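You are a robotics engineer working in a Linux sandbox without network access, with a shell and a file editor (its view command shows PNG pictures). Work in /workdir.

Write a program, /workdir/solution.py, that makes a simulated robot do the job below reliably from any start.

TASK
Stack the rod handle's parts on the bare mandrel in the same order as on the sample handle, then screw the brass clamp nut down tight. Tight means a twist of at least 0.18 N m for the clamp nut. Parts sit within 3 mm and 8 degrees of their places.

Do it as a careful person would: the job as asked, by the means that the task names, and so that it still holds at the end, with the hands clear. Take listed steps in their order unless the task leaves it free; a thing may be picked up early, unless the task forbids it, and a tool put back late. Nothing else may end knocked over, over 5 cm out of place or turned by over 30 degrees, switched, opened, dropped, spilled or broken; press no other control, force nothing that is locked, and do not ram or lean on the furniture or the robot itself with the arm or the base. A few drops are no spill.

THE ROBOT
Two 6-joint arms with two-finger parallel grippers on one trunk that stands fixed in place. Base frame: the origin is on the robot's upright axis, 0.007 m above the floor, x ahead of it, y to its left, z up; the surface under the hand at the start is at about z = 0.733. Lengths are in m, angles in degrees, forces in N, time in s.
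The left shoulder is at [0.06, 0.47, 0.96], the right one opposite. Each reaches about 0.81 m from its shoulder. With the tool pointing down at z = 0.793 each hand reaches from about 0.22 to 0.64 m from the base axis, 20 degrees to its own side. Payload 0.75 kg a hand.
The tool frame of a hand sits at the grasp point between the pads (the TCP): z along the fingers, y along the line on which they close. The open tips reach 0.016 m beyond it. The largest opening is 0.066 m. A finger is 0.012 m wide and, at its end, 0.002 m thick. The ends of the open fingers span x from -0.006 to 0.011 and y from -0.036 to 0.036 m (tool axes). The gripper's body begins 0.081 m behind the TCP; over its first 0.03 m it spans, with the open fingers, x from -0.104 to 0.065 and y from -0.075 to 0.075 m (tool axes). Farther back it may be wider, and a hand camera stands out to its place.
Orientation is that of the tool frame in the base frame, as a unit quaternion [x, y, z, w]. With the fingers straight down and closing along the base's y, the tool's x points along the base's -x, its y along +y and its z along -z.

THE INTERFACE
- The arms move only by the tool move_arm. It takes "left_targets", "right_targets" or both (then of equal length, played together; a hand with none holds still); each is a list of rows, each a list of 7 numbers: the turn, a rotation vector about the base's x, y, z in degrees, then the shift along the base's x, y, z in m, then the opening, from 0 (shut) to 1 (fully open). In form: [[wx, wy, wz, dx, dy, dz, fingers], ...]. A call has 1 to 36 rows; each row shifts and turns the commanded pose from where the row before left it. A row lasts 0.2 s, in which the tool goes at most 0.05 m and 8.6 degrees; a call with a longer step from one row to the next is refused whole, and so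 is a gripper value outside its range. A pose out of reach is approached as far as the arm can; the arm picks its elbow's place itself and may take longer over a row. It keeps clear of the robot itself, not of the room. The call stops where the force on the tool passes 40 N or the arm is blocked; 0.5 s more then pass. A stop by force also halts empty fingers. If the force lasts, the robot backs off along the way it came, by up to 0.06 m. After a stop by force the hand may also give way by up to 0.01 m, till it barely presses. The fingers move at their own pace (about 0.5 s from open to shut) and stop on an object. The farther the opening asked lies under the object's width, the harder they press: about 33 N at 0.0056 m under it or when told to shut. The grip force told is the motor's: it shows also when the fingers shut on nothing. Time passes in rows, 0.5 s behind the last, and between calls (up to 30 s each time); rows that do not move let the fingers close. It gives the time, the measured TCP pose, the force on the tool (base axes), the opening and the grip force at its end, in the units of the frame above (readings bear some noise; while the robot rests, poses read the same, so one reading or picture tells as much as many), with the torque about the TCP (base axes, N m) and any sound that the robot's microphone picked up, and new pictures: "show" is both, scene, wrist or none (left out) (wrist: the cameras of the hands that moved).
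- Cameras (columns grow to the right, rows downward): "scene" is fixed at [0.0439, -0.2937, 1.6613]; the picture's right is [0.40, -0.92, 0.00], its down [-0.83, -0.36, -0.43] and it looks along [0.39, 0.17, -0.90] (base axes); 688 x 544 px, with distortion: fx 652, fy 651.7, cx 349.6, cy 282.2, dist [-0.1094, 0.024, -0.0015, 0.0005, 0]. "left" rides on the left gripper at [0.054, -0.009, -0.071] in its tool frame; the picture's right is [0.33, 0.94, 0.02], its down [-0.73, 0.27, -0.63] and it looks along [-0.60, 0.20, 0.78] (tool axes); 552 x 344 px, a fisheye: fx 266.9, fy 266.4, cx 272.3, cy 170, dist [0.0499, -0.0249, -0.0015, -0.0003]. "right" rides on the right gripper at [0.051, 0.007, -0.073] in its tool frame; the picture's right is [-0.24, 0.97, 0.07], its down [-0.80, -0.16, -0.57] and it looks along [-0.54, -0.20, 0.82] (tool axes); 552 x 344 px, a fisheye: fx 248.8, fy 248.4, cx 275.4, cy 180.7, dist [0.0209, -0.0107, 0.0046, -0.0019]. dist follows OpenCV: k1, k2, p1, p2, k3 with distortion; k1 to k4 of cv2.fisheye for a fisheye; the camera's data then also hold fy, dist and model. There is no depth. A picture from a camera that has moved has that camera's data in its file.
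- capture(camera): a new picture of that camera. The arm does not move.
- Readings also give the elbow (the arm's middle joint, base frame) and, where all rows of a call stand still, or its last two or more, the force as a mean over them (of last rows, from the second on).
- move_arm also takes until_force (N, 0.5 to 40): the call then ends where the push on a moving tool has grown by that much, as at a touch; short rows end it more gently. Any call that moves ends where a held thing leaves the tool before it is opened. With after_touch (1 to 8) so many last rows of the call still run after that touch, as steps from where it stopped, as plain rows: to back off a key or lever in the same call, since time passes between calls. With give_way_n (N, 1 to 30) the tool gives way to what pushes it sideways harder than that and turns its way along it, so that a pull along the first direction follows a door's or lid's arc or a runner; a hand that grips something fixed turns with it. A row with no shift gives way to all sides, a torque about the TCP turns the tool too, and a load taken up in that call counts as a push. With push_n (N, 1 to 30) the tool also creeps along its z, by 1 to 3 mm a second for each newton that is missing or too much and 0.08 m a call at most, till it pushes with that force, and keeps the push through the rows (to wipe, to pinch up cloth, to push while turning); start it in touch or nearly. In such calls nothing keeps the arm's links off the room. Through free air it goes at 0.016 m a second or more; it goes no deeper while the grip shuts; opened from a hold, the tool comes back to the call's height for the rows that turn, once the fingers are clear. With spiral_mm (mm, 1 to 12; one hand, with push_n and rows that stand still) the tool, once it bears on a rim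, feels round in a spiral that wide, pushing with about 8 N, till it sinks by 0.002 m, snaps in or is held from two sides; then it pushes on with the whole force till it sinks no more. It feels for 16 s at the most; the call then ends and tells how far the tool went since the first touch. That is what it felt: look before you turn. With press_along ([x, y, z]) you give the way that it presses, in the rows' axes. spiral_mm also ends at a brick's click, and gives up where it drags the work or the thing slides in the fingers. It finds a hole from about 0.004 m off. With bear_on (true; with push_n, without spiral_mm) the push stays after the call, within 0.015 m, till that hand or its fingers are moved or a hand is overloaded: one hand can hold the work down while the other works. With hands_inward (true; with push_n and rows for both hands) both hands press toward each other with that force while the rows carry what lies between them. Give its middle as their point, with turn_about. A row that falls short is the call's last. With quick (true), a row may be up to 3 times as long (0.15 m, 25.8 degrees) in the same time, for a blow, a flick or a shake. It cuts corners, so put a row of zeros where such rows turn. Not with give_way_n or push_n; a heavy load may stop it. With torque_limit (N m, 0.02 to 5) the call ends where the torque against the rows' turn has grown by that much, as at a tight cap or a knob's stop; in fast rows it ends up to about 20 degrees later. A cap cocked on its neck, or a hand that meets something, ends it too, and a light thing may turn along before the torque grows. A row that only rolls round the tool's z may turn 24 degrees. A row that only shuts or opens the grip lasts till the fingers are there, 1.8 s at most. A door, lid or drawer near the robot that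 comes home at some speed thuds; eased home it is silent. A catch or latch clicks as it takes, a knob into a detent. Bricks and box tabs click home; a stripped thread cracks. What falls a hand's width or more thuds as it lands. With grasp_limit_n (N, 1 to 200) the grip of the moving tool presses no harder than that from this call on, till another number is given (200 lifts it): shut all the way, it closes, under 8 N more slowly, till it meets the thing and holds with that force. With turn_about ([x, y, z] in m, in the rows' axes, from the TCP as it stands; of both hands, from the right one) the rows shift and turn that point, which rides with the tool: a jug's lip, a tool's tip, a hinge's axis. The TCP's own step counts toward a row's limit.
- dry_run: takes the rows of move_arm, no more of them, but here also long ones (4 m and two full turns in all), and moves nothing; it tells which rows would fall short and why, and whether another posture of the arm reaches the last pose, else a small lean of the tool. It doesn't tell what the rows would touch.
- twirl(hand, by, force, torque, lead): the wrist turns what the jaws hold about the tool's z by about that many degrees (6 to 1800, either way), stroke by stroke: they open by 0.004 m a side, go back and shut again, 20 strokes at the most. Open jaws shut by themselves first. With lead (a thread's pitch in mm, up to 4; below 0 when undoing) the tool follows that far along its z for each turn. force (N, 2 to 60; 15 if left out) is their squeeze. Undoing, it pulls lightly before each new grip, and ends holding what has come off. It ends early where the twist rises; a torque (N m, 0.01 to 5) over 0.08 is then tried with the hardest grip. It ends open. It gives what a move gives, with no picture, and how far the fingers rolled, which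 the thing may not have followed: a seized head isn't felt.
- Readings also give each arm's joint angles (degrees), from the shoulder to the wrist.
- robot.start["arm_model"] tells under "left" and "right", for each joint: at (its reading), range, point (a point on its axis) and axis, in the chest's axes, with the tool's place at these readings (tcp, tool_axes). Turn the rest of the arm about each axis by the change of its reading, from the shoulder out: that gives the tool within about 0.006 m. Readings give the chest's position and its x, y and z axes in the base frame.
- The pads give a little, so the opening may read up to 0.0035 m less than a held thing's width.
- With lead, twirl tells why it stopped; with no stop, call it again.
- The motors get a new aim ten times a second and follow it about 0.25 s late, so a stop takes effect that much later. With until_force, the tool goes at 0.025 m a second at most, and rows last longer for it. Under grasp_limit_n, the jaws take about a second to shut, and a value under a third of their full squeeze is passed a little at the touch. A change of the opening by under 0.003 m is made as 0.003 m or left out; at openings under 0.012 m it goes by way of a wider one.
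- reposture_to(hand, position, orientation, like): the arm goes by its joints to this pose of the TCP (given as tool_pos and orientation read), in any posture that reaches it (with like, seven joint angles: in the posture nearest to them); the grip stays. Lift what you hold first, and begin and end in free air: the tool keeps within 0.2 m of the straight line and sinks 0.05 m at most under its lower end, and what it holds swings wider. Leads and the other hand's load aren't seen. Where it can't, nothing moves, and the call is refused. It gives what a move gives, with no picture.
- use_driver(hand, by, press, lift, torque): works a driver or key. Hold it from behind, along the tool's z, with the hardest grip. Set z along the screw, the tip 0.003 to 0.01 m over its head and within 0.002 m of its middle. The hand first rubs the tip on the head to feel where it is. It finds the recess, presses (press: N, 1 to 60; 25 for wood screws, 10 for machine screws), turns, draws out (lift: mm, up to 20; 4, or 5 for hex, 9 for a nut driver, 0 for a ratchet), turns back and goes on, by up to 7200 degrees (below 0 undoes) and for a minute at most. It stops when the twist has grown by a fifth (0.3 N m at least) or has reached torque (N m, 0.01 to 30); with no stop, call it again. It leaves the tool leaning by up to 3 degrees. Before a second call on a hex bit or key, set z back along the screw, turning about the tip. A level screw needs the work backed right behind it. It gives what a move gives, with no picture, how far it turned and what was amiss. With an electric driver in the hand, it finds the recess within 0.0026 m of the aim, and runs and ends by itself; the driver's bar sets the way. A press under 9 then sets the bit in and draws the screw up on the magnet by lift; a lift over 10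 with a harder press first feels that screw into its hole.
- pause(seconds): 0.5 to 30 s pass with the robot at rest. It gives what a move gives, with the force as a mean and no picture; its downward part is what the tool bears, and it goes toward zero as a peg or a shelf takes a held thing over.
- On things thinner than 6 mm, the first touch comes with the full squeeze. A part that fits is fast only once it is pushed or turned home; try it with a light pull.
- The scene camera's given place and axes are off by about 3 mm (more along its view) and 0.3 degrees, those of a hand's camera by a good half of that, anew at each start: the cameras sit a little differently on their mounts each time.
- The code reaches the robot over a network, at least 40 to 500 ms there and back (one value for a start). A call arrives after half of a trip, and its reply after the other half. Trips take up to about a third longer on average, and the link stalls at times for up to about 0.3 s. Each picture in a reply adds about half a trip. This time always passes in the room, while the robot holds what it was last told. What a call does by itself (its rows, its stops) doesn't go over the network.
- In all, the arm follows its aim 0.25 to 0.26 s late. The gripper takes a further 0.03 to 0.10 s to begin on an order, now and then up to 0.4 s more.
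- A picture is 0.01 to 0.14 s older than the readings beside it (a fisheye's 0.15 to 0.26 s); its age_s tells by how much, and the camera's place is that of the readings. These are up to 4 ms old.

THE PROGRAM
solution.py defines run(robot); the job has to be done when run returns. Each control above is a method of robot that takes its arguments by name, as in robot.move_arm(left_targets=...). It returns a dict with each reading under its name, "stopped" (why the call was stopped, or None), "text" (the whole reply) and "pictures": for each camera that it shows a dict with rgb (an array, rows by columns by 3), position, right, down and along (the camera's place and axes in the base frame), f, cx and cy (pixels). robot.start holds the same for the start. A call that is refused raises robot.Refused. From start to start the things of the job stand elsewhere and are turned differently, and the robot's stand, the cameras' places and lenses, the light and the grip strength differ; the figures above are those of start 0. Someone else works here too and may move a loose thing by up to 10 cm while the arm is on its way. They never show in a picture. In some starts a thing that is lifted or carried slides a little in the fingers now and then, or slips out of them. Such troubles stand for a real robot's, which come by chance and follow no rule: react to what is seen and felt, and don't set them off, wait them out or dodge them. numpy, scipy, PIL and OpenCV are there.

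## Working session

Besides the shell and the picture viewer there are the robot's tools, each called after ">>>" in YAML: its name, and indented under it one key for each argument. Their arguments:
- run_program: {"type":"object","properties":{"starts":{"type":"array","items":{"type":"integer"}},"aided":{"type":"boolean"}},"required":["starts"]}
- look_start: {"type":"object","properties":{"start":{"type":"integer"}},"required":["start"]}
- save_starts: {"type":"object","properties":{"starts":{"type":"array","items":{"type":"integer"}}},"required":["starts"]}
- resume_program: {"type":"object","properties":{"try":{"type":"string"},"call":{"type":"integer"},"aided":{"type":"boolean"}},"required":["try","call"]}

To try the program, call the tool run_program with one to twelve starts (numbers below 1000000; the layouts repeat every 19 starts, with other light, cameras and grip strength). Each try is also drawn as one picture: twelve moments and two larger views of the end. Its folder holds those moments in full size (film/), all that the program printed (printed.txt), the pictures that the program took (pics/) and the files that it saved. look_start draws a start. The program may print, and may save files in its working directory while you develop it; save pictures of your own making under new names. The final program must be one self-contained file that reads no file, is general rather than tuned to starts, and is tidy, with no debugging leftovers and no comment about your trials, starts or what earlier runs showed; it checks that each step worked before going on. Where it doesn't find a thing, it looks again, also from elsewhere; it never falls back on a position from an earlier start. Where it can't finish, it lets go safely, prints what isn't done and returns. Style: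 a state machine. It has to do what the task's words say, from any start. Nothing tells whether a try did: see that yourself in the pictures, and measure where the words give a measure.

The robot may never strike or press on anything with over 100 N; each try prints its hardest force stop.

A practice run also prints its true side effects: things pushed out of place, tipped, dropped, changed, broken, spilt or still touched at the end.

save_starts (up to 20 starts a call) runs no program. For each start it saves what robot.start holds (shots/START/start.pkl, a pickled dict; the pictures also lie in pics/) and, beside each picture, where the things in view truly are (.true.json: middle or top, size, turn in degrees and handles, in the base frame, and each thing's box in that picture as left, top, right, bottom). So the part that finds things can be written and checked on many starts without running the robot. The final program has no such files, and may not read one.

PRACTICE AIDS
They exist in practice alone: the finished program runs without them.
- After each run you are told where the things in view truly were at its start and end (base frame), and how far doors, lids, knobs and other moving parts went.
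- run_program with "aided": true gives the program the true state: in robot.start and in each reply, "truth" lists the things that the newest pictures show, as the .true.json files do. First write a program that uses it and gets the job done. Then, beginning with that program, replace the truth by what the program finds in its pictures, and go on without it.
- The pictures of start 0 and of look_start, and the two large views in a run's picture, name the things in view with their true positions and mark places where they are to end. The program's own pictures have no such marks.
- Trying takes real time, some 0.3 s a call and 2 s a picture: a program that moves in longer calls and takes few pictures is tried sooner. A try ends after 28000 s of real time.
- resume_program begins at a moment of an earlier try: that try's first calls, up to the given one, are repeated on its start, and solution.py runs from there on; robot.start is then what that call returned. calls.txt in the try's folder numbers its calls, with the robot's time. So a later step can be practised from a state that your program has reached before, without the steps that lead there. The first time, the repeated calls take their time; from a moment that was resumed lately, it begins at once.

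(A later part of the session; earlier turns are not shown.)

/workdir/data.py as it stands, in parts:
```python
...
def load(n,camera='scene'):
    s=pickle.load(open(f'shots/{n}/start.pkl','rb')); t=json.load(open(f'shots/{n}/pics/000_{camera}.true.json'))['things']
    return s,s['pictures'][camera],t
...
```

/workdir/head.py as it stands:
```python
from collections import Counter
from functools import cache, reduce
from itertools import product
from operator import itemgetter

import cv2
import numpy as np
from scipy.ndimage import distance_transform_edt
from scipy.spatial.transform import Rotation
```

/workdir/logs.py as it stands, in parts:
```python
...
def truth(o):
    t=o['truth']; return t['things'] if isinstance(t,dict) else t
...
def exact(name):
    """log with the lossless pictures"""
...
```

```bash
cd /workdir && sed -n 420,833p src/40_job.py
```

```text
        """See whether a part that may have fallen over stands, lies on its side or is upside down."""
        axes = [UP, *self.lying(circle(24))] + [-UP] * (self.kind in SHINY)
        self.go_over_part()
        place = self.find_fallen(self.hand, self.target, 0.035, axes)[1]
        self.hand.go(place + (self.size(self.kind)[0] + 0.04) * UP, look=True)
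        place = self.find_fallen(self.hand, place, 0.016, axes)[1]
        self.target = at_height(place, self.table)
        return self.approach if self.axis is UP else self.choose_righting

    def choose_righting(self):
        """Decide how to take the fallen part, so that it can be stood up again. A plain part may stand on either end.

        One that lies against something is first carried off by its ends.
        """
        options = []
        for arm, (rank, (sign, tilt)), end in product(self.arms.values(), enumerate(RIGHTING), (1,) if self.kind in SHINY else (1, -1)):
            merit, *rest = self.room.grasp(arm.side, self.target, self.opening_for(False), [tilt], tried=self.tried, along=end * sign * self.axis)
            options.append((merit - 0.007 * rank, *rest, arm, self.chosen))
        for arm, sign in product(self.arms.values(), (1, -1) if abs(self.axis[2]) < 0.7 else ()):
            merit, *rest = self.room.grasp(arm.side, self.target, self.opening_for(True), TILTS, tried=self.tried, along=sign * np.cross(UP, self.axis))
            options.append((merit - 0.035, *rest, arm, self.chosen))
        self.take_best(options)
        return self.approach

    def grasp_point(self, arm, place):
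        """Where the fingertips go so that the fingers lie across the part's middle."""
        middle = self.to_foot(self.axis) + self.size(self.kind)[0] / 2 * self.axis
        return place + rot(2, np.radians(arm.way[0])) @ [min(middle[2], 0.02) * np.tan(np.radians(arm.way[1])), -arm.middle, 0]

    def missed(self):
        self.misses.append((self.kind, self.chosen))
        return Setback(f"the {self.kind} is not where it was")

    def convincing(self, agree):
        """Whether this share of fitting edges is enough for the wanted part."""
        return agree > (0.38 if self.kind in SHINY else 0.52)

    def mistaken(self, view, foot):
        """Whether another kind of part, at the distance at which it looks as wide, explains the picture clearly better."""
        z, r = outline(self.kind, self.scale)
        sight, merit = (foot + z[-1] * UP - view.pos) / (r[-1] + r.max()), {}
        for kind in LOOSE:
            z, r = outline(kind, self.scale)
            foot = view.pos + sight * (r[-1] + r.max()) - z[-1] * UP
            merit[kind] = view.likeness(kind, foot[None], self.scale)[0] * np.exp(-((foot[2] - self.table) / 0.025) ** 2)
        note("      kinds", {k[:4]: round(float(v), 2) for k, v in merit.items() if v > 0.2})
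        return max(merit.values()) > max(merit[self.kind], 0.15) + 0.22

    def identify(self, arm, near, reach, rise):
        """Look for the wanted part near `near` and within `rise` of the table. Returns the view, its place and the seeming vertical."""
        if self.axis is not UP:
            return *self.find_fallen(arm, near, reach, rot(2, np.radians([-15, 0, 15])) @ self.axis), UP
        view, edges = self.look(arm, near)
        found = view.search(self.kind, grid(near, reach, 0.002), self.scale, 0.1)
        for _, foot in sorted(found, key=lambda f: apart(f[1], near) - 0.05 * f[0]) + [(0, near)]:
            foot, axis, agree = edges.follow(self.kind, foot, UP, 0.008)
            like = view.likeness(self.kind, foot[None], self.scale)[0]
            note("   part", (foot - arm.pos) * 1000, "dz", round((foot[2] - self.table) * 1000), np.degrees(axis[:2]), round(agree, 2), round(like, 2))
            there = apart(view.sighted(foot, near[2]), near) < reach + 0.01 and abs(foot[2] - self.table) < rise
            if there and self.convincing(agree - 0.07) and agree + like > 0.8 and not self.mistaken(view, foot):
                return view, foot, axis
        raise self.missed()

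    def approach(self):
        """Come down over the part in steps, looking at it from each."""
        arm, height = self.hand, self.size(self.kind)[0]
        self.tried.append((self.target, self.grasp_way))
        self.go_over_part()
        far = self.identify(arm, self.target, 0.034, 0.027)
        before = arm.pos
        arm.go(self.grasp_point(arm, far[1]) + (height + 0.025) * UP, look=True)
        view, foot, axis = self.identify(arm, far[1], 0.012, 0.017)
        moved = before - arm.pos
        upright = swing_onto(unit(moved), unit(moved + foot - far[0].sighted(far[1], foot[2]))) @ UP
        self.target, = arm.relevel(view, unit(upright * moved[2] + 4 * axis * height), foot)
        goal = self.grasp_point(arm, self.target) + 0.012 * UP
        arm.go(goal, arm.posed(goal, arm.way), via=[at_height(goal, arm.pos[2] - 0.008)])
        return self.grasp

    def grasp(self):
        """Set the open fingertips on the table on both sides of the part, and close them."""
        arm, to_foot = self.hand, self.to_foot(self.axis)
        self.upset = True
        for attempt in range(5):
            if attempt:
                arm.settle(arm.pos[2] + 0.004)
                arm.sidle(0.85 * (self.grasp_point(arm, self.target) - arm.pos))
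            touched = arm.sink(self.target[2] - 0.015)
            view, table = arm.view(), arm.pos[2] - 0.006 * np.sin(np.radians(abs(arm.way[1])))
            foot, _, agree = Edges(view, self.scale).follow(self.kind, at_height(self.target, table) + to_foot, self.axis, 0.008)
            note("   touch", touched, round((table - self.target[2]) * 1000, 1), (foot - to_foot - self.target) * 1000, round(agree, 2))
            if not (touched and self.convincing(agree)) or np.ptp([foot[2] - to_foot[2], table, self.target[2]]) > 0.013:
                raise Setback(f"the fingers do not get round the {self.kind}")
            self.target = view.sighted(foot, table + to_foot[2]) - to_foot
            off = (self.grasp_point(arm, self.target) - arm.pos) @ rot(2, np.radians(arm.way[0]))
            note("      off", off * 1000, round(arm.push, 1))
            if abs(off[0]) < 0.0025 and abs(off[1]) < 0.004:
                break
        arm.grip(0.0, look=True, grasp_limit_n=15 if self.kind == "butt ring" else 60)
        axes = arm.level @ arm.axes
        self.held = (foot - arm.pos) @ axes, self.axis @ axes
        self.held[0][1] = arm.middle - self.endwise * self.held[1][1] * self.size(self.kind)[0] / 2
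        if not self.find_held(arm):
            arm.grip(self.opening)
            raise Setback(f"the {self.kind} was not caught")
        if self.axis is UP:
            foot = arm.view().sighted(arm.pos + axes @ self.held[0], arm.pos[2])
            self.seat = (foot - arm.pos) @ axes  # its foot, taken as level with the fingertips
            arm.middle = self.seat[1]
        self.tried, self.sightings = [], [sighting for sighting in self.sightings if apart(sighting[2], self.chosen) > 0.02]
        arm.lift(0.075, rest=0)
        return self.thread if self.axis is UP and arm is self.worker and 0 <= arm.way[1] - self.way[1] <= LEEWAY else self.put_down

    def find_held(self, arm):
        """Measure anew how the part sits between the fingers. Returns whether it is there."""
        z, r = outline(self.kind, self.scale)
        widths = z[-1] if self.endwise else 2 * (r.max() if self.axis is UP else r)
        if np.min(abs(arm.width + 0.002 - widths)) > 0.005:
            note("   width", arm.width)
            return False
        axes, edges = arm.level @ arm.axes, Edges(arm.view(), self.scale)
        foot, axis, agree = edges.follow(self.kind, arm.pos + axes @ self.held[0], axes @ self.held[1], 0.004)
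        self.held = (foot - arm.pos) @ axes, axis @ axes
        note("   held", self.held[0] * 1000, np.degrees(axis[:2]), round(agree, 2), arm.width)
        return self.convincing(agree)

    def off_centre(self):
        """How far the held part's axis lies from the middle of the pads."""
        return abs((self.seat + self.held[1] * min(self.size(self.kind)[0] / 2, 0.02))[0])

    def put_down(self):
        """Stand the held part, as upright as the hand can get it, on a free spot where it can be taken the way it needs to be."""
        arm, height = self.hand, self.size(self.kind)[0]
        tilt = arm.way[1] if self.endwise else np.degrees(np.arctan2(*-self.held[1][::2]))
        if self.kind not in SHINY:  # either end will do
            tilt = (tilt + 80) % 180 - 80
        taker, taker_tilt = (self.worker, self.way[1]) if abs(tilt) < 100 else (arm, -32)
        _, spot, way = self.room.free_spot(arm.side, taker.side, self.opening, np.clip(tilt, -32, 52), taker_tilt, 0.05 if self.axis is UP else 0.11)
        note("   put down", spot[:2] * 1000, np.round(way), round(tilt))
        arm.travel(spot + 0.06 * UP, way, self.ceiling)
        arm.go(spot + (0.02 if self.axis is UP else 0.045) * UP)
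        arm.sink(spot[2] - 0.02)
        arm.grip(self.opening)
        arm.lift(height + 0.02, rest=0)
        self.setbacks += self.moved
        self.moved, self.upset = True, self.axis is not UP
        self.misses = [miss for miss in self.misses if apart(miss[1], spot) > 0.045]
        return self.survey

    # ------------------------------------------------------------ threading a part on

    @property
    def sole(self):
        return np.median(self.soles[-7:] or 0.0)

    def carrying_pose(self):
        """The reading at which the held part stands plumb on the tip."""
        arm, axes = self.worker, attitude(*self.way)
        axes = swing_onto(axes @ self.held[1], UP) @ axes
        sight = axes @ (self.seat - arm.eye)
        return self.tip + self.stray - axes @ self.seat + sight * self.sole / sight[2], self.plumb.T @ axes

    def follow_held(self):
        """Allow for the part's having slid in the fingers. Returns how far it has."""
        before = self.held[0]
        if not self.find_held(self.worker):
            raise Setback(f"the {self.kind} has slipped")
        slid = self.held[0] - before
        if np.linalg.norm(np.cross(slid, unit(before - self.worker.eye))) < 0.0007:
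            return 0.0
        self.seat = self.seat + slid
        note("   SLID", slid * 1000)
        return np.linalg.norm(slid)

    def below_tip(self, height):
        """The way from the tip down the rod to this height over the table."""
        return self.rod * (height / self.rod[2] - 1)

    def follow_tip(self):
        """Allow for the stand's having moved. Unless its foot or the stack bears the old place out, the tip has to show clearly."""
        view, edges = self.look(self.worker, self.tip)
        foot = self.find_foot(view, edges, self.tip)
        guesses = [self.tip] + ([] if foot is None else [view.sighted(foot, self.table) + self.rod])
        for kind in self.stacked[-1:]:
            down = self.below_tip(self.stack_height(self.stacked[:-1]))
            score, top = edges.slide(kind, self.tip + down, UP, grid(np.zeros(3), 0.012, 0.0006))
            guesses += [top - down] * (score > 0.25)
        tips = np.array([self.fit_tip(edges, guess, 0.0015) for guess in guesses])
        near = apart(tips[:, None], np.array(guesses)) < 0.002
        clear = edges.score("tip", self.tip, UP, tips - self.tip) + 0.1 * near.sum(1) + 0.05 * near[:, 0]
        note("   tip", (tips[clear.argmax()] - self.tip) * 1000 * (clear.max() > 0.5), ((np.array(guesses[1:] or guesses) - self.tip)[:, :2] * 1000).ravel(), foot is None, round(clear.max(), 2))
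        if clear.max() > 0.5:
            self.tip = tips[clear.argmax()]
        elif all(apart(guess, self.tip) > 0.007 for guess in guesses[1:]):
            self.tip = None
            raise Setback("the stand is not where it was")

    def feel_for_tip(self, offset, depth):
        """Lower the held part at this offset from the tip. Returns whether it was stopped short of `depth`, and where."""
        arm, ahead = self.worker, rot(2, np.radians(self.way[0]))
        self.hover(*self.carrying_pose())
        self.follow_held()
        if (attitude(*self.grasp_way) @ self.held[1])[2] < np.cos(np.radians(9)) or self.off_centre() > 0.0065:
            raise Setback(f"the {self.kind} sits askew in the fingers")
        self.follow_tip()
        contact, axes = self.carrying_pose()
        goal = contact + ahead @ offset
        arm.go(goal + READY * UP, within_reach(arm.side, goal + READY * UP, axes))
        for _ in range(6):
            if self.soles and arm.pos[2] > goal[2] + 0.004 and arm.push < 6.5:
                arm.go(at_height(goal + 0.2 * (arm.pos - goal), arm.pos[2] - 0.003), rest=1)
        stopped = arm.press(goal[2] - depth, 0.009)
        reached = (arm.pos - contact) @ ahead
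        arm.shrug(0.007 * stopped, look=True)
        note("  ", "STOPPED" if stopped else "IN", reached * 1000, "drop", round(self.sole * 1000, 1))
        return stopped, reached

    def thread(self):
        """Get the rod into the held part's bore. The first part is set on the tip off its bore, to feel the height."""
        self.worker.level = self.plumb
        self.allowance.renew()
        for _ in range(10):
            if self.soles:
                stopped, reached = self.feel_for_tip(self.allowance.best(), 0.012 if self.kind == NUT else min(0.006 + self.size(self.kind)[0] / 4, 0.014))
                self.allowance.learn(reached, reached[2] < -0.0035)
                if reached[2] < -0.0045 and stopped == (self.kind == NUT):
                    return self.release
            else:
                stopped, reached = self.feel_for_tip([0, 0.005, 0], 0.014)
            if stopped and (reached[2] > -0.0035 or not self.soles):
                self.soles.append(self.sole + reached[2])
        self.tip = None
        raise Setback(f"the {self.kind} does not go on")

    def hangs(self, foot):
        """Whether the part that was let go still has its foot here, well above the stack."""
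        seen, _, agree = Edges(self.worker.view(), self.scale).follow(self.kind, foot, UP, 0.003)
        stack = self.tip[2] + self.stack_height(self.stacked) - MANDREL * self.scale
        note("   hangs", (seen - foot) * 1000, round((seen[2] - stack) * 1000), round(agree, 2))
        return self.kind != NUT and self.convincing(agree) and seen[2] > max(foot[2] - 0.012, stack + 0.015)

    def push_down(self, top):
        """Push on the top of a part that hangs on the rod, with a fingertip on each side of the rod."""
        arm, start = self.worker, top + self.stray + 0.008 * UP
        arm.go(start, within_reach(arm.side, start, self.plumb.T @ attitude(*self.way)))
        arm.grip(0.014)
        arm.press(self.tip[2] - 0.014, 0.02)

    def release(self):
        """Let go of the part, and see that it slides down the rod."""
        arm, (height, radius) = self.worker, self.size(self.kind)
        if self.follow_held() > 0.003:
            return self.thread
        foot = self.tip + (arm.pos - self.carrying_pose()[0]) * UP
        arm.grip(2 * radius + 0.012)
        for pushes in range(3):
            self.hover(*self.carrying_pose())
            if pushes == 2 or not self.hangs(foot):
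                break
            self.push_down(foot + height * UP)
        if self.on_rod() < -0.4:
            raise Setback(f"the {self.kind} is not on the stack")
        return self.count_part

    def on_rod(self):
        """How much better the hand camera shows the wanted part on the rod than the top that it would hide."""
        view, stack = self.look(self.worker, self.tip)[0], self.stack_height(self.stacked)

        def shows(kind, top):
            return view.share(OUTLINES[kind][-1][2], self.tip + self.below_tip(top) + circle(12) * 0.009)

        old = shows(["stand", *self.stacked][-1], stack)
        new = max(shows(self.kind, foot + self.size(self.kind)[0]) for foot in np.linspace(stack, self.rod[2], 25))
        note("   top", round(old, 2), round(new, 2))
        return new - old

    def look_for_slipped(self):
        """A part that has left the fingers over the mandrel may have slid onto it. Step back and see."""
        self.hover(self.tip - rot(2, np.radians(self.way[0])) @ [0.002 * self.way[1], 0, 0], self.plumb.T @ attitude(self.way[0], 0))
        return self.count_part if self.on_rod() > (-0.3 if self.kind == NUT else 0.1) else self.survey

    def count_part(self):
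        self.stacked.append(self.kind)
        self.moved, self.upset, self.sure = False, False, SURE
        return self.survey

    # ------------------------------------------------------------ the nut

    def find_nut(self, *guesses):
        """Measure where the nut's foot is. Returns the middle of its rim in the tool frame."""
        arm = self.worker
        edges = Edges(arm.view(), self.scale)
        foot, _, agree = max((edges.follow(NUT, guess, UP, 0.012) for guess in (self.nut, *guesses)), key=itemgetter(2))
        note("   nut", (foot - self.tip) * 1000, (foot - arm.pos) * 1000, round(agree, 2))
        if agree < 0.4 or abs(foot[2] - self.nut[2]) > 0.018:
            raise Setback("the nut is not in sight")
        self.nut, self.tip = foot, at_height(foot, self.tip[2])
        return (foot + outline(NUT, self.scale)[0].mean() * UP - arm.pos) @ arm.level @ arm.axes

    def reach_nut(self):
        """Bring the open fingers down round the nut. Seen from opposite sides, it shows where the wrist's axis is."""
        arm = self.worker
        self.take_turn(arm, NUT_OPENING)
        arm.level = self.plumb
        self.way, self.nut = self.posture(self.tip), self.tip - 0.012 * UP
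        axes = self.plumb.T @ attitude(*self.way)
        self.hover(self.tip, axes)
        seen = self.look(arm, self.tip)[0].search(NUT, grid(self.nut, 0.05, 0.002), self.scale, 0.3)
        self.find_nut(*(foot for _, foot in seen[:1]))
        goal = self.tip + self.stray + 0.006 * UP
        arm.go(goal, within_reach(arm.side, goal, axes))
        arm.roll(90, look=True)
        seen = self.find_nut()
        arm.half_turn(-90, look=True)
        carried = self.held[0] + outline(NUT, self.scale)[0].mean() * self.held[1]
        self.hub = at_height((seen + self.find_nut()) / 2, carried[2] + 0.001)  # any deeper, the pads would hook under the rim
        note("hub", self.hub * 1000, arm.middle)
        arm.roll(0, look=True)
        off = arm.level @ arm.axes @ (self.find_nut() - self.hub)
        arm.go(arm.pos + off + 0.002 * UP)
        return self.tighten if self.seated else self.run_down

    def centre(self):
        """Bring the wrist's axis onto the nut, and the pads level with its rim."""
        arm = self.worker
        for _ in range(5):
            axes, before = arm.level @ arm.axes, arm.pos
            off = self.find_nut() - self.hub
            note("centre", off * 1000, round(arm.push, 1))
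            if np.hypot(*off[:2]) < 0.0013 and abs(off[2]) < 0.002:
                break
            if abs(off[1]) > 0.008:
                off[2] = 0.004  # the rim may hang on a pad, and comes off it when the hand sinks
            off = axes @ off
            arm.settle(before[2] + off[2])
            off = off + before - arm.pos
            arm.sidle(0.8 * (off - axes[:, 2] * off[2] / axes[2, 2]), look=True)

    def run_down(self):
        """Spin the nut down with a light grip, till it resists or sinks no farther."""
        arm, heights = self.worker, []
        reach = 400 / max(self.way[1], 4.5)  # a leaning hand can follow the nut only a short way
        recent = int(400 / reach)
        while len(heights) <= recent or heights[-1] < heights[-1 - recent] - 0.0006:
            arm.roll(-reach, look=True)
            self.centre()
            heights.append(self.nut[2])
            self.nut_start = max(self.nut_start, self.nut[2])
            arm.grip(0.0, grasp_limit_n=7, rest=0)
            try:
                arm.roll(reach, 9, torque_limit=0.07 + 0.002 * self.way[1], rest=1)
            except Halted as stop:
                note("   ", stop)
                if "torque" not in str(stop):
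                    raise
                break
            finally:
                arm.let_go(NUT_OPENING)
        self.seated = True
        return self.reach_nut

    def tighten(self):
        """Turn the nut on with a hard grip, till the twist stays well over what is asked, or has risen over it in two strokes."""
        arm, peaks = self.worker, [0.0]
        ample = 1.5 * TIGHT + 0.45 * np.sin(np.radians(self.way[1]))  # a leaning wrist also feels the stand's rocking
        for _ in range(4):
            arm.sidle(twist=-28, rest=0)
            arm.sidle(twist=4, look=True)
            self.centre()
            arm.grip(0.0, grasp_limit_n=60)
            arm.bear_down(6.5)
            twists = [0.0]
            while len(twists) < 17 and sum(twists[-3:]) < 3 * ample:
                arm.sidle(twist=3)
                twists.append(arm.twist)
            arm.let_go(NUT_OPENING)
            arm.sidle(twist=27 - 3 * len(twists), rest=0)
            note("tighten", np.round(twists, 2).tolist(), round((self.nut[2] - self.tip[2]) * 1000, 1), loud=True)
            peaks = sorted([*peaks, max(twists)])
            if sum(twists[-3:]) >= 3 * ample or peaks[-2] > 1.35 * TIGHT or peaks[-1] < TIGHT / 2:
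                break
        self.seated = self.tight = peaks[-1] > TIGHT and self.nut[2] < self.nut_start - 0.003
        if not self.tight:
            raise Setback("the nut is not down tight")
        print(f"The nut took a twist of {peaks[-1]:.2f} N m.")
        arm.lift(0.05, rest=0)
        return self.finish

    # ------------------------------------------------------------ setbacks and the end

    def recover(self):
        """Get the hand clear and empty; then begin again from a fresh look, unless too much has gone wrong."""
        arm = self.hand
        if NUT in self.stacked or not arm.holding:
            arm.let_go(max(arm.opening, 0.04))
        if arm.pos[2] < self.ceiling - 0.03:
            arm.lift(0.06, rest=0)
        if arm.holding:
            self.put_down()
            self.upset = True
        if self.setbacks >= PATIENCE or self.tight:
            return self.finish
        over_tip = self.tip is not None and apart(arm.pos, self.tip) < 0.04
        return self.look_for_slipped if over_tip and self.upset and arm is self.worker and self.kind in LOOSE else self.survey

    def finish(self):
        for arm in self.arms.values():
            self.park(arm)

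    def report(self):
        missing = Counter(STOCK + [NUT]) - Counter(self.stacked)
        if missing:
            print("Not done: still to be put on the mandrel:", ", ".join(missing.elements()))
        print("Done: the handle is stacked and the nut is tight." if self.tight else "Not done: the nut is not tight.")
```

```bash
cd /workdir && cat nn.sh lib.py logs.py | head -70; sh nn.sh 048_start73 925 1000 | cut -c1-190 | head -70
```

```text
# usage: nn.sh run from to
awk -v a=$2 -v b=$3 '$1>=a&&$1<=b' runs/$1/notes.txt | grep -v -E "trail|Setback: the .* not where" | tr -s ' ' | sed "s/\[ /[/g; s/'//g; s/; the commanded.*//" | cut -c1-130
import glob
exec(open('head.py').read()+''.join(open(f).read() for f in sorted(glob.glob('src/*.py'))))
np.set_printoptions(precision=3,suppress=True,linewidth=200)
import pickle,glob
import cv2
def log(name):
    L=pickle.load(open(glob.glob(f'runs/{name}/log.pkl')[0],'rb'))
    for n,k,o in L:
        for p in o.get('pictures',{}).values():
            if p['rgb'].ndim<3: p['rgb']=cv2.imdecode(p['rgb'],1)
    return L
def pics(L,cams=('left','right')):
    return [(i,c,p,o) for i,(n,k,o) in enumerate(L) if i for c,p in o.get('pictures',{}).items() if c in cams]
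def truth(o):
    t=o['truth']; return t['things'] if isinstance(t,dict) else t
import numpy as np
from scipy.spatial.transform import Rotation as _R
def tipof(o,c): return np.array(o[c+'_tool_pos'])+0.016*_R.from_quat(o[c+'_orientation']).as_matrix()[:,2]
def nearest(o,c): return min((t for t in truth(o) if 'size' in t),key=lambda t:np.linalg.norm((t['centre']-tipof(o,c))[:2]))
def exact(name):
    """log with the lossless pictures"""
    import os
    L=pickle.load(open(f'runs/{name}/log.pkl','rb'))
    for c in ('scene','left','right'):
        fs=sorted(glob.glob(f'runs/{name}/pics/*_{c}.png'),key=lambda f:int(os.path.basename(f).split('_')[0]))
        ps=[o['pictures'][c] for n,k,o in L if c in o.get('pictures',{})]
        if len(fs)!=len(ps): print('count',c,len(fs),len(ps))
        for j,p in enumerate(ps): p['rgb']=np.ascontiguousarray(cv2.imread(fs[j])[...,::-1]) if j<len(fs) else cv2.imdecode(p['rgb'],1)
    return L
945 touch True 0.3 [0.2 -0.3 0.2] 0.95
945 off [0.1 1.8 0. ] 5.5
946 held [-0.1 -0.3 -0. ] [-0.3 -0.1] 0.95 0.0276
948 Setback: stopped in row 1 (left hand): the held thing left the tool
952 fallen [396. -108. 739.5] 0.7
952 clamp nut right [398.8 -107.9] [179. -20.] 0.014 0.034
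953 lies [2.6 20.7 -124.6] -15 [0. 0. 100.] 0.93 [0.76, 0.72, 0.02, 0.35, 0.58, 0.91, 1.01, 1.72]
953 clear 0.98
954 lies [2.3 1.3 -44.5] -6 [-0. -0. -100.] 0.57 [0.44, 0.39, 0.69, 0.63, 0.69, 0.69, 1.23, 0.97]
954 clear 0.98
954 clamp nut right [398.8 -107.9] [-102. -32.] -0.015 0.009
956 lies [0.2 -6.5 -103.5] -13 [0. 0. -100.] 0.85 [1.5, 1.5, 1.5]
956 clear 0.98
957 lies [-2.6 -1.3 -45.7] -20 [0. 0. -100.] 0.49 [1.08, 1.08, 1.08]
957 clear 0.98
962 touch True 8.0 [1.3 -0.7 14. ] 0.6
962 Setback: the fingers do not get round the clamp nut
966 fallen [544. -424. 739.5] 0.21
966 clamp nut right [398.8 -107.8] [179. -20.] 0.014 0.034
967 lies [-0.8 21.1 -122.3] -12 [0. 0. 100.] 0.33 [0.63, 0.81, 0.37, 0.78, 0.97, 0.92, 1.01, 1.04]
967 clear 0.98
971 fallen [302. -426. 739.5] 0.23
972 search 0.42 -0.12 [(np.float32(0.67), array([302., -426.]))]
973 search 0.24 -0.14 [(np.float32(0.65), array([302., -426.]))]
974 search 0.36 -0.27 [(np.float32(0.63), array([302., -426.]))]
976 search 0.42 0.12 [(np.float32(0.61), array([302., -426.]))]
978 search 0.22 -0.33 [(0.87, array([382.3, -95.7]))]
978 clamp nut right [382.3 -95.7] [-35. 30.] 0.009 0.028
979 lies [15.5 12. -108.3] -13 [-0. -0. -100.] 0.93 [0.71, 0.8, 1.32, 1.56, 1.28, 1.33, 1.06, 1.65]
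979 clear 0.82
980 lies [0.7 0.6 -49.6] -11 [-0. -0. -100.] 0.83 [0.6, 0.37, 0.7, 0.69, 0.79, 0.81, 1.45, 1.51]
980 clear 0.95
980 clamp nut right [382.3 -95.7] [198. -32.] -0.023 0.005
982 lies [-5.1 2.7 -103.9] -13 [0. 0. -100.] 0.33 [0.83, 0.83, 0.83]
982 clear 0.98
986 fallen [548. -420. 739.5] 0.2
986 clamp nut right [374.6 -123.6] [198. 0.] 0.015 0.03
988 lies [27.6 32.8 -138.9] -14 [0. 0. 100.] 0.45 [0.18, 0.37, 0.27, 0.44, 0.45, 0.42, 1.12, 1.06]
988 clear 0.92
992 fallen [302. -424. 739.5] 0.16
993 search 0.42 -0.12 [(np.float32(0.64), array([544., -424.]))]
994 search 0.24 -0.14 [(np.float32(0.62), array([544., -424.]))]
995 search 0.36 -0.27 [(np.float32(0.6), array([544., -424.]))]
997 search 0.42 0.12 [(np.float32(0.58), array([544., -424.]))]
999 search 0.22 -0.33 [(np.float32(0.57), array([544., -424.]))]
```

```bash
cd /workdir && cat head.py src/10_geometry.py src/50_run.py; sed -n 1,70p src/20_vision.py
```

```text
from collections import Counter
from functools import cache, reduce
from itertools import product
from operator import itemgetter

import cv2
import numpy as np
from scipy.ndimage import distance_transform_edt
from scipy.spatial.transform import Rotation

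# ---------------------------------------------------------------- geometry

UP = np.array([0.0, 0.0, 1.0])
DOWN = np.diag([-1.0, 1.0, -1.0])

first = itemgetter(0)


def unit(v):
    return v / np.linalg.norm(v, axis=-1, keepdims=True)


def rot(axis, angle):
    """Rotation matrices about one of the coordinate axes."""
    angle = np.asarray(angle, float)
    m = np.zeros(angle.shape + (3, 3))
    i, j = (axis + 1) % 3, (axis + 2) % 3
    m[..., axis, axis] = 1
    m[..., i, i] = m[..., j, j] = np.cos(angle)
    m[..., j, i] = np.sin(angle)
    m[..., i, j] = -np.sin(angle)
    return m


def turn(rotvec):
    return Rotation.from_rotvec(rotvec).as_matrix()


def rotvec(matrix):
    return Rotation.from_matrix(matrix).as_rotvec()


def attitude(heading, tilt):
    """Tool axes with the fingers leaning from straight down towards `heading` (degrees)."""
    return rot(2, np.radians(heading)) @ rot(1, -np.radians(tilt)) @ DOWN


def way_of(axes, ahead):
    """The heading, within half a turn of `ahead`, and the tilt of these tool axes."""
    _, y, z = axes.T
    swing = (np.degrees(np.arctan2(-y[0], y[1])) - ahead + 180) % 360 - 180
    return np.array([ahead + swing, np.degrees(np.arcsin(np.cross(y, UP) @ z))])


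def sideways(axis):
    """Two unit vectors square to `axis` and to each other."""
    return np.linalg.svd(axis[None])[2][1:]


def swing_onto(a, b):
    """The smallest rotation that takes the direction `a` to `b`."""
    return Rotation.align_vectors([b], [a])[0].as_matrix()


def at_height(xy, z):
    xy = np.asarray(xy, float)[..., :2]
    return np.concatenate([xy, np.broadcast_to(z, xy.shape[:-1])[..., None]], -1)


def apart(a, b):
    """Horizontal distance."""
    return np.linalg.norm(np.asarray(a)[..., :2] - np.asarray(b)[..., :2], axis=-1)


def run(robot):
    job = Job(robot)
    state = job.survey
    while state and job.setbacks < PATIENCE + 4:
        try:
            state = state()
        except Exception as trouble:  # a failed step, a refused call or a picture that makes no sense
            print("Setback:", trouble)
            job.setbacks += 1
            state = job.recover
    job.report()


# ---------------------------------------------------------------- what things look like

# Colours as logs of (brightness against the table's, red/green and blue/green against the robot's grey): mean, spread.
COLOURS = {
    "table": ((-0.05, 0.0, 0.0), (0.22, 0.025, 0.03)),
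    "black": ((-1.05, 0.0, 0.0), (0.27, 0.04, 0.06)),
    "blue": ((-0.65, -0.6, 0.6), (0.45, 0.22, 0.2)),
    "red": ((-0.85, 1.15, 0.0), (0.45, 0.3, 0.28)),
    "cork": ((0.02, 0.17, -0.32), (0.22, 0.05, 0.07)),
    "dull cork": ((-0.35, 0.185, -0.33), (0.3, 0.05, 0.08)),
    "burl": ((-0.7, 0.215, -0.14), (0.2, 0.05, 0.06)),
    "brass": ((-0.5, 0.21, -0.76), (0.45, 0.07, 0.2)),
    "silver": ((-0.12, 0.0, -0.02), (0.35, 0.03, 0.04)),
    "mirror": ((-0.12, 0.0, -0.02), (0.35, 0.03, 0.04)),
    "slate": ((-0.38, -0.05, 0.06), (0.17, 0.03, 0.04)),
    "wood": ((-0.44, 0.19, -0.22), (0.2, 0.045, 0.06)),
    "yellow": ((-0.1, 0.1, -0.76), (0.28, 0.09, 0.2)),
}
SHADES, SHADE_SPREAD = (-0.5, -0.15, 0.2), np.float32([0.05, 0.015, 0.015])  # what an upright face may add to these
RIVALS = {"cork": ["brass", "burl"], "dull cork": ["brass"], "burl": ["black", "cork"], "brass": ["cork"], "yellow": ["cork"], "black": ["burl"]}

# Turned outlines from the foot up: (height mm, radius mm, colour from there to the next point).
OUTLINES = {
    "butt ring": [(0, 13.5, "black"), (2, 14.8, "black"), (11, 14.8, "black"), (14, 13, "black")],
    "blue ring": [(0, 13.5, "blue"), (0.7, 14, "blue"), (7.3, 14, "blue"), (8, 13.5, "blue")],
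    "red ring": [(0, 13.5, "red"), (0.7, 14, "red"), (7.3, 14, "red"), (8, 13.5, "red")],
    "burl ring": [(0, 13.5, "burl"), (0.7, 14, "burl"), (11.3, 14, "burl"), (12, 13.5, "burl")],
    "long cork": [(0, 13, "dull cork"), (12, 13.9, "dull cork"), (24, 14.2, "dull cork"), (36, 13.9, "dull cork"), (48, 13, "cork")],
    "short cork": [(0, 13, "dull cork"), (6.5, 13.9, "dull cork"), (13, 14.2, "dull cork"), (19.5, 13.9, "dull cork"), (26, 13, "cork")],
    "reel seat": [(0, 12.5, "mirror"), (8.5, 12.5, "silver"), (13.7, 10, "black"), (38.2, 10, "black"), (41.2, 12.5, "silver"),
                  (51, 12.5, "black"), (60, 12.6, "black")],
    "winding check": [(0.7, 12, "silver"), (10, 8.1, "silver")],
    "clamp nut": [(5, 14.5, "brass"), (15, 14.5, "brass")],
    "stand": [(0, 50, "black"), (18, 50, "slate")],
    "sample": [(0, 43, "wood"), (21, 43, "wood")],
    "blank": [(0, 4, "black"), (12, 4, "black")],
    "rod": [(-30, 4, "steel"), (-21, 4, "thread"), (-1.4, 4, "thread"), (0, 3.05, "steel")],
    "tip": [(-13, 4, "thread"), (-1.4, 4, "thread"), (0, 3.05, "steel")],
    "bottle": [(203, 16, "yellow"), (216, 16, "yellow")],
    "socket": [(57, 17, "black"), (85, 17, "black")],
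}
# Bystanders, known by their tops, as upright cylinders: (x, y, radius, height) in mm.
BYSTANDERS = {
    "bottle": [(0, 0, 35, 160), (0, 0, 28, 185), (0, 0, 20, 216)],
    "socket": [(0, 0, 22, 85), (0, 0, 43, 55)] + [(x, y, 22, 55) for x in (-25, 25) for y in (-25, 25)],
}
STOCK = ["butt ring", "blue ring", "blue ring", "red ring", "burl ring", "burl ring",
         "long cork", "short cork", "reel seat", "winding check"]
NUT = "clamp nut"
LOOSE = sorted(set(STOCK)) + [NUT]
SHINY = NUT, "reel seat", "winding check"
BORE, NUT_HUB = 0.00425, 0.008  # radii
FLUTED, FLUTES, FLUTE_DEPTH = (NUT, "reel seat"), 14, 0.041  # round the top band; as a share of its radius
MANDREL, STACK_BASE = 0.242, 0.021


def outline(kind, scale):
    """Heights and radii in metres."""
    return np.array([point[:2] for point in OUTLINES[kind]]).T * (1 if kind in BYSTANDERS else scale) / 1000


def circle(count, start=0.0, end=2 * np.pi):
    angle = start + (np.arange(count) + 0.5) / count * (end - start)
    return np.stack([np.cos(angle), np.sin(angle), 0 * angle], -1)


def grid(centre, reach, step):
    """Points of a level square grid."""
```

```bash
cd /workdir && cat > fn1.py <<'E'
from lib import *
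import logs,pickle,os
if not os.path.exists('fn1.pkl'):
    L=logs.exact('048_start73')
    out={i:L[i][2] for i in range(948,1000) if L[i][2].get('pictures')}
    pickle.dump(out,open('fn1.pkl','wb'))
out=pickle.load(open('fn1.pkl','rb'))
for i,o in out.items():
    t=[t for t in logs.truth(o) if 'nut' in t.get('name','')]
    print(i,list(o['pictures']),[(x['name'],x.get('centre')) for x in t])
E
export OMP_NUM_THREADS=1; python fn1.py; grep -m2 -E "^[0-9]+ tip " runs/048_start73/notes.txt | cut -c1-200; cat dev.py state.py
```

```text
948 ['left'] [('clamp nut', [0.405, -0.102, 0.738])]
952 ['scene'] [('clamp nut', [0.405, -0.102, 0.738])]
953 ['right'] [('clamp nut', [0.405, -0.102, 0.738])]
954 ['right'] [('clamp nut', [0.405, -0.102, 0.738])]
956 ['right'] [('clamp nut', [0.405, -0.102, 0.738])]
957 ['right'] [('clamp nut', [0.405, -0.102, 0.738])]
962 ['right'] [('clamp nut', [0.405, -0.102, 0.738])]
966 ['scene'] [('clamp nut', [0.405, -0.102, 0.738])]
967 ['right'] [('clamp nut', [0.405, -0.102, 0.738])]
971 ['scene'] [('clamp nut', [0.405, -0.102, 0.738])]
972 ['right'] [('clamp nut', [0.405, -0.102, 0.738])]
973 ['right'] [('clamp nut', [0.405, -0.102, 0.738])]
974 ['right'] [('clamp nut', [0.405, -0.102, 0.738])]
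976 ['left'] [('clamp nut', [0.405, -0.102, 0.738])]
978 ['right'] [('clamp nut', [0.405, -0.102, 0.738])]
979 ['right'] [('clamp nut', [0.405, -0.102, 0.738])]
980 ['right'] [('clamp nut', [0.405, -0.102, 0.738])]
982 ['right'] [('clamp nut', [0.405, -0.102, 0.738])]
986 ['scene'] [('clamp nut', [0.405, -0.102, 0.738])]
988 ['right'] [('clamp nut', [0.405, -0.102, 0.738])]
992 ['scene'] [('clamp nut', [0.405, -0.102, 0.738])]
993 ['right'] [('clamp nut', [0.405, -0.102, 0.738])]
994 ['right'] [('clamp nut', [0.405, -0.102, 0.738])]
995 ['right'] [('clamp nut', [0.405, -0.102, 0.738])]
997 ['left'] [('clamp nut', [0.405, -0.102, 0.738])]
999 ['right'] [('clamp nut', [0.405, -0.102, 0.738])]
6 tip [397.6  52.5 966.7] scale 0.981 table 0.7395 [ 4.8 -1.1  0. ] [-51.   0.] [-2.9  3.1  9.8 -4.7  3.1  8.8  0.1  2.9 10.3]
import pickle, time
np.set_printoptions(precision=1,suppress=True,linewidth=200)
class Rec:
    def __init__(s,robot):
        s.r=robot; s.start=robot.start; s.Refused=robot.Refused; s.log=[('start',{},robot.start)]; s.last=robot.start
    def __getattr__(s,name):
        def f(**k):
            o=getattr(s.r,name)(**k); s.log.append((name,k,o)); s.last=o; return o
        return f
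    def save(s):
        out=[]
        for n,k,o in s.log:
            o=dict(o); o['pictures']={c:{**p,'rgb':cv2.imencode('.jpg',np.asarray(p['rgb']),[cv2.IMWRITE_JPEG_QUALITY,97,cv2.IMWRITE_JPEG_SAMPLING_FACTOR,cv2.IMWRITE_JPEG_SAMPLING_FACTOR_444])[1]} for c,p in o.get('pictures',{}).items()}; out.append((n,k,o))
        pickle.dump(out,open('log.pkl','wb'))
def thing(o,name,k=0):
    t=o['truth']; t=t['things'] if isinstance(t,dict) else t
    return [x for x in t if x['name']==name][k]
def st(o,n='butt ring'):
    t=thing(o,n); m=thing(o,'mandrel stand')
    return f"   part {t['centre']} yaw {t['yaw']} tilt {t['tilt']} {t['foot_top_z']} stand {m['centre']} {m['yaw']} {m['tilt']}"
def extra(o): return [l for l in o['text'].split('\n') if not l.startswith(('left','right_','right joints','chest','time_s'))]
def note(*a,loud=False):
    s=f"{len(R.log)-1} "+' '.join(map(str,a))
    with open('notes.txt','a') as f: f.write(s+'\n')
    if loud: import builtins; builtins.print(s)
ORDER=['butt ring','blue ring','long cork','burl ring','red ring','reel seat','blue ring','short cork','burl ring','winding check',NUT]
# state.py run call  -> code that restores the job at a state boundary
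import sys,base64,pickle,os
name,i=sys.argv[1],int(sys.argv[2])
snaps=pickle.load(open(f'runs/{name}/snaps.pkl','rb')) if os.path.exists(f'runs/{name}/snaps.pkl') else pickle.load(open(f'cases/{name}.pkl','rb'))[1]
key=[k for k in snaps if k[0]==i]
if not key: sys.exit(str([k for k in snaps if abs(k[0]-i)<40]))
print("import base64\nSTATE=pickle.loads(base64.b64decode(%r))\nFIRST=%r"%(base64.b64encode(pickle.dumps(snaps[key[0]])),key[0][1]))
print(key,file=sys.stderr)
```

```bash
cd /workdir && cat src/28_arm.py
```

```text
# ---------------------------------------------------------------- arms
# A hand's position is that of the point midway between its fingertips.

SHOULDER = {"left": np.array([0.06, 0.47, 0.96]), "right": np.array([0.06, -0.47, 0.96])}
UPPER_ARM, FOREARM, HAND, ELBOW_SET = 0.30585, 0.3, 0.2157, np.radians(11.23)
TOOL_IN_WRIST = np.array([[0, 0, 1.0], [0, 1, 0], [-1, 0, 0]])
JOINT_PLAY = np.radians([0.28, 2.4, 0.8, 0.25, 0.4, 0.4])  # command travel that friction swallows
SAG = 0.006  # of a resting hand below its command
REACH = 0.596  # of the wrist from the shoulder, with the elbow still bent a little
WRIST_BEND = np.radians(118)
FINGERTIP = 0.016  # beyond the TCP
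WIDEST = 0.066


def forward(side, q):
    """Hand position and tool axes for joint angles."""
    swing = rot(2, q[..., 0])
    upper = swing @ rot(1, q[..., 1] + ELBOW_SET)
    fore = swing @ rot(1, q[..., 1] + q[..., 2] - np.pi / 2)
    hand = fore @ rot(0, q[..., 3]) @ rot(1, q[..., 4]) @ rot(0, q[..., 5])
    pos = SHOULDER[side] + UPPER_ARM * upper[..., 2] + FOREARM * fore[..., 0] + HAND * hand[..., 0]
    return pos, hand @ TOOL_IN_WRIST


def inverse(side, pos, axes):
    """Elbow-up joint angles for hand poses."""
    wrist = pos - HAND * axes[..., 2] - SHOULDER[side]
    swing = np.arctan2(wrist[..., 1], wrist[..., 0])
    cos_bend = ((wrist**2).sum(-1) - UPPER_ARM**2 - FOREARM**2) / (2 * UPPER_ARM * FOREARM)
    bend = np.arccos(np.clip(cos_bend, -1, 1))
    lean = np.arctan2(np.hypot(wrist[..., 0], wrist[..., 1]), wrist[..., 2])
    lean = lean - np.arctan2(FOREARM * np.sin(bend), UPPER_ARM + FOREARM * np.cos(bend))
    fore = rot(2, swing) @ rot(1, lean + bend - np.pi / 2)
    m = np.swapaxes(fore, -1, -2) @ axes @ TOOL_IN_WRIST.T
    return np.stack([swing, lean - ELBOW_SET, bend + ELBOW_SET,
                     np.arctan2(m[..., 1, 0], -m[..., 2, 0]),
                     np.arccos(np.clip(m[..., 0, 0], -1, 1)),
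                     np.arctan2(m[..., 0, 1], m[..., 0, 2])], -1)


def stretch(side, pos, axes):
    """The wrist's distance from the shoulder."""
    return np.linalg.norm(pos - HAND * axes[..., 2] - SHOULDER[side], axis=-1)


def within_reach(side, pos, axes):
    """The tool axes, leaned outwards as far as it takes for the arm to reach `pos` and the wrist to bend."""
    out = pos - SHOULDER[side]
    far, pivot = np.linalg.norm(out), unit(np.cross(axes[:, 2], out))
    allowed = np.arccos(np.clip((far**2 + HAND**2 - REACH**2) / (2 * far * HAND), -1, 1))
    axes = turn(pivot * max(np.arccos(axes[:, 2] @ out / far) - allowed, 0)) @ axes
    while inverse(side, pos, axes)[4] > WRIST_BEND:
        axes = turn(pivot * 0.005) @ axes
    return axes


def swung(side, pos, axes, rise):
    """A pose raised by turning the shoulder alone, which needs no more reach."""
    q = inverse(side, pos, axes)
    q[1] -= rise / apart(pos, SHOULDER[side])
    return forward(side, q)


def bearing(side, pos):
    return np.degrees(np.arctan2(*(pos - SHOULDER[side])[1::-1]))


class Setback(Exception):
    """A step did not work."""


class Halted(Setback):
    """The robot ended a move early."""


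class Arm:
    """One arm: follows its commanded pose and allows for the friction in its joints."""

    def __init__(self, robot, side):
        self.robot, self.side = robot, side
        self.read(robot.start)
        self.aim, self.aim_axes = self.pos + FINGERTIP * (DOWN - self.axes)[:, 2] + SAG * UP, DOWN
        self.eye = (robot.start["pictures"][side]["position"] - self.pos) @ self.axes
        self.way = np.zeros(2)  # heading and tilt
        self.level = np.eye(3)  # turns directions as they are read into true ones
        self.middle = 0.0  # the tool y at which the camera sees the jaws meet
        self.opening = WIDEST
        self.slack = np.zeros(6)
        self.lag, self.halted = None, False

    @property
    def holding(self):
        return self.opening == 0 and self.width > 0.004

    def read(self, reply):
        side = self.side
        self.reply = reply
        self.axes = Rotation.from_quat(reply[f"{side}_orientation"]).as_matrix()
        self.pos = np.array(reply[f"{side}_tool_pos"]) + FINGERTIP * self.axes[:, 2]
        self.width = reply[f"{side}_grip_width"]
        self.push = reply.get(f"{side}_mean force", reply[f"{side}_force"])[2]
        self.twist = -self.axes[:, 2] @ reply[f"{side}_moment"]
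        mirror = np.array([-1, 1, 1, -1, 1, -1]) if side == "left" else 1
        self.q = np.radians(np.delete(reply[f"{side}_joint angles"], 2)) * mirror

    def view(self):
        return View(self.reply["pictures"][self.side]).swing(self.level, self.pos)

    def relevel(self, view, upright, *points):
        """Learn that what `view` shows as `upright` is plumb. Corrects the view and returns the corrected points."""
        rotation = swing_onto(upright, UP)
        self.level = rotation @ self.level
        view.swing(rotation, self.pos)
        return [self.pos + rotation @ (point - self.pos) for point in points]

    def posed(self, pos, way):
        """The axes to command at `pos` for a true heading and tilt."""
        return within_reach(self.side, pos, self.level.T @ attitude(*way))

    def trace(self, poses):
        """The commanded poses, one for each row, that lead through `poses`."""
        pos, axes, out = self.aim, self.aim_axes, []
        for goal, goal_axes, step in poses:
            spin = rotvec(goal_axes @ axes.T)
            n = int(max(1, np.ceil(np.linalg.norm(goal - pos) / step), np.ceil(np.degrees(np.linalg.norm(spin)) / 8)))
            out += [(pos + (goal - pos) * k / n, turn(spin * k / n) @ axes) for k in range(1, n + 1)]
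            pos, axes = goal, goal_axes
        return out

    def foresee(self, rows):
        """Where the hand will come to rest after these rows, and the slack left in each joint."""
        aims = inverse(self.side, np.array([self.aim] + [r[0] for r in rows]),
                       np.array([self.aim_axes] + [r[1] for r in rows]))
        slack = self.slack
        for change in np.diff(aims, axis=0):
            slack = np.clip(slack + change, -JOINT_PLAY / 2, JOINT_PLAY / 2)
        q = self.q + aims[-1] - aims[0] - (slack - self.slack)
        return self.pos + forward(self.side, q)[0] - forward(self.side, self.q)[0], slack

    def play(self, rows, look=False, rest=2, **options):
        """Send rows to the robot, followed by `rest` rows in which the arm settles."""
        self.slack = self.foresee(rows)[1]
        rows = rows + [rows[-1]] * rest
        while rows:
            batch, rows = rows[:36], rows[36:]
            targets = [np.r_[np.degrees(rotvec(axes @ last_axes.T)), pos - last - FINGERTIP * (axes - last_axes)[:, 2], self.opening / WIDEST].tolist()
                       for (last, last_axes), (pos, axes) in zip([(self.aim, self.aim_axes), *batch], batch)]
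            shown = {"show": "wrist"} if look and not rows else {}
            self.read(self.robot.move_arm(**{f"{self.side}_targets": targets}, **shown, **options))
            self.aim, self.aim_axes = batch[-1]
            if self.reply["stopped"] or "out of reach" in self.reply["text"]:
                self.aim, self.aim_axes, self.slack, self.halted = self.pos, self.axes, np.zeros(6), True
                self.way = way_of(self.level @ self.axes, bearing(self.side, self.pos))
                raise Halted(self.reply["stopped"] or "out of reach")

    def regain_aim(self):
        """In the parking place the joints always lag alike. After a halt, that tells where the commanded pose is."""
        if self.halted and self.lag is not None:
            self.aim, self.aim_axes = forward(self.side, self.q + self.slack + self.lag)
        self.lag, self.halted = inverse(self.side, self.aim, self.aim_axes) - self.q - self.slack, False

    def go(self, goal, axes=None, via=(), **options):
        """Move so that the reading, not merely the command, ends at `goal` and `axes`."""
        axes = self.aim_axes if axes is None else axes @ self.axes.T @ self.aim_axes
        via = [(self.aim + point - self.pos, axes, 0.025) for point in via]
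        aim = self.aim + goal - self.pos
        for _ in range(16):
            rows = self.trace([*via, (aim, axes, 0.02)])
            miss = goal - self.foresee(rows)[0]
            if np.linalg.norm(miss) < 3e-5:
                break
            aim = aim + np.clip(0.8 * miss, -0.004, 0.004)
        self.play(rows, **options)

    def travel(self, goal, way, ceiling, then=(), **options):
        """Rise to `ceiling`, cross over while turning to `way`, and come down on `goal`."""
        start, end = at_height(self.aim, max(ceiling, self.aim[2])), at_height(goal, max(ceiling, goal[2]))
        corners = [np.append(self.aim, self.way), np.append(start, self.way), np.append(end, way), np.append(goal, way)]
        poses = []
        for a, b in zip(corners, corners[1:]):
            count = int(np.ceil(max(np.linalg.norm((b - a)[:3]) / 0.04, np.linalg.norm((b - a)[3:]) / 7)))
            poses += [(p[:3], self.posed(p[:3], p[3:]), 0.045) for p in np.linspace(a, b, count + 1)[1:]]
        self.way = np.array(way, float)
        self.play(self.trace([*poses, *then] or [(self.aim, self.aim_axes, 1)]), **options)

    def lift(self, height, **options):
        """Rise straight up. The shoulder takes up its play first, or the wrist would sweep the fingers sideways."""
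        play = (self.slack[1] + JOINT_PLAY[1] / 2) * apart(self.aim, SHOULDER[self.side])
        pos, axes = swung(self.side, self.aim, self.aim_axes, play)
        steps = [pos + z * UP for z in np.linspace(0, height, 4)]
        self.play(self.trace([(p, within_reach(self.side, p, axes), 0.03) for p in steps]), **options)

    def press(self, level, strain=0.03, step=0.002):
        """Feel the way straight down to `level`. Returns whether something stopped the hand."""
        lowest, free, lost = self.pos[2], min(self.push, 5), 0.0
        while self.pos[2] > level:
            self.play([swung(self.side, self.aim, self.aim_axes, -step) if lost else (self.aim - step * UP, self.aim_axes)], rest=1)
            lost = lost + step if self.pos[2] > lowest - 0.001 else 0.0
            if lost >= strain or self.push > max(free, 3) + (4 if lost else 8):
                return True
            if not lost:
                lowest, free = self.pos[2], min(self.push, free + 1)
        return False

    def shrug(self, rise, **options):
        self.play([swung(self.side, self.aim, self.aim_axes, rise)], **options)

    def sink(self, level, strain=0.03):
        """Like `press`, but ease off from what stops the hand, and take a picture."""
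        stopped = self.press(level, strain)
        self.shrug(0.007 * stopped, look=True)
        return stopped

    def roll(self, to, step=20, **options):
        """Turn the last joint alone, to `to` degrees."""
        angle = to - np.degrees(inverse(self.side, self.aim, self.aim_axes)[5])
        steps = np.linspace(0, np.radians(angle), int(abs(angle) // step) + 2)[1:]
        self.play([(self.aim, self.aim_axes @ rot(2, part)) for part in steps], **options)

    def half_turn(self, to, **options):
        """Roll half a turn. Where other joints stir with it, the commanded axis lies elsewhere than thought."""
        before = self.q
        self.roll(to, **options)
        tcp = self.aim - FINGERTIP * self.aim_axes[:, 2]
        leaned = self.aim_axes @ turn(1e-4 * np.eye(3))
        q = inverse(self.side, tcp + FINGERTIP * leaned[..., 2], leaned)
        lean = np.linalg.lstsq((q[:2] - q[2])[:, 2:5].T / 1e-4, (self.q - before)[2:5], rcond=None)[0]
        self.aim_axes = self.aim_axes @ turn([*lean / 2, 0])
        self.aim = tcp + FINGERTIP * self.aim_axes[:, 2]
        note("   sync", np.degrees(lean / 2), np.degrees(self.q - before)[:5])

    def sidle(self, shift=(0, 0), twist=0.0, **options):
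        """Shift the TCP sideways and turn it clockwise about the vertical, with shoulder and elbow at rest."""
        joints = [0, 3, 4, 5]
        pos, axes = forward(self.side, self.q + 1e-4 * np.eye(7, 6)[joints + [6]])
        tcp, spin = pos - FINGERTIP * axes[..., 2], rotvec(axes[:4] @ axes[4].T) @ self.level.T
        slopes = np.c_[(tcp[:4] - tcp[4])[:, :2], -spin[:, 2], spin @ at_height(self.pos - SHOULDER[self.side], 0.0)] / 1e-4
        change = np.linalg.solve(slopes.T, [*shift[:2], np.radians(twist), 0])
        play = (np.sign(change) * JOINT_PLAY[joints] / 2 - self.slack[joints]) * (abs(change) > JOINT_PLAY[joints] / 4)
        q = inverse(self.side, self.aim, self.aim_axes)
        q[joints] += change + 0.6 * play
        self.play(self.trace([(*forward(self.side, q), 0.005)]), **options)

    def settle(self, level):
        """Creep up or down till the hand is near this height."""
        for _ in range(22):
            if abs(level - self.pos[2]) < 0.0016:
                break
            self.shrug(0.003 * np.sign(level - self.pos[2]), rest=0)

    def stay(self, **options):
        self.play([(self.aim, self.aim_axes)], **options)

    def grip(self, opening, **options):
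        self.opening = float(opening)
        self.stay(**options)

    def bear_down(self, push):
        """Creep down till the hand feels this push from below."""
        for _ in range(12):
            if self.push < push:
                note("   bear", self.push)
                self.shrug(-0.003, rest=0)

    def let_go(self, opening):
        """Open the fingers once they no longer pull upwards."""
        if self.holding:
            self.bear_down(-2.5)
        self.grip(opening, rest=0)
```

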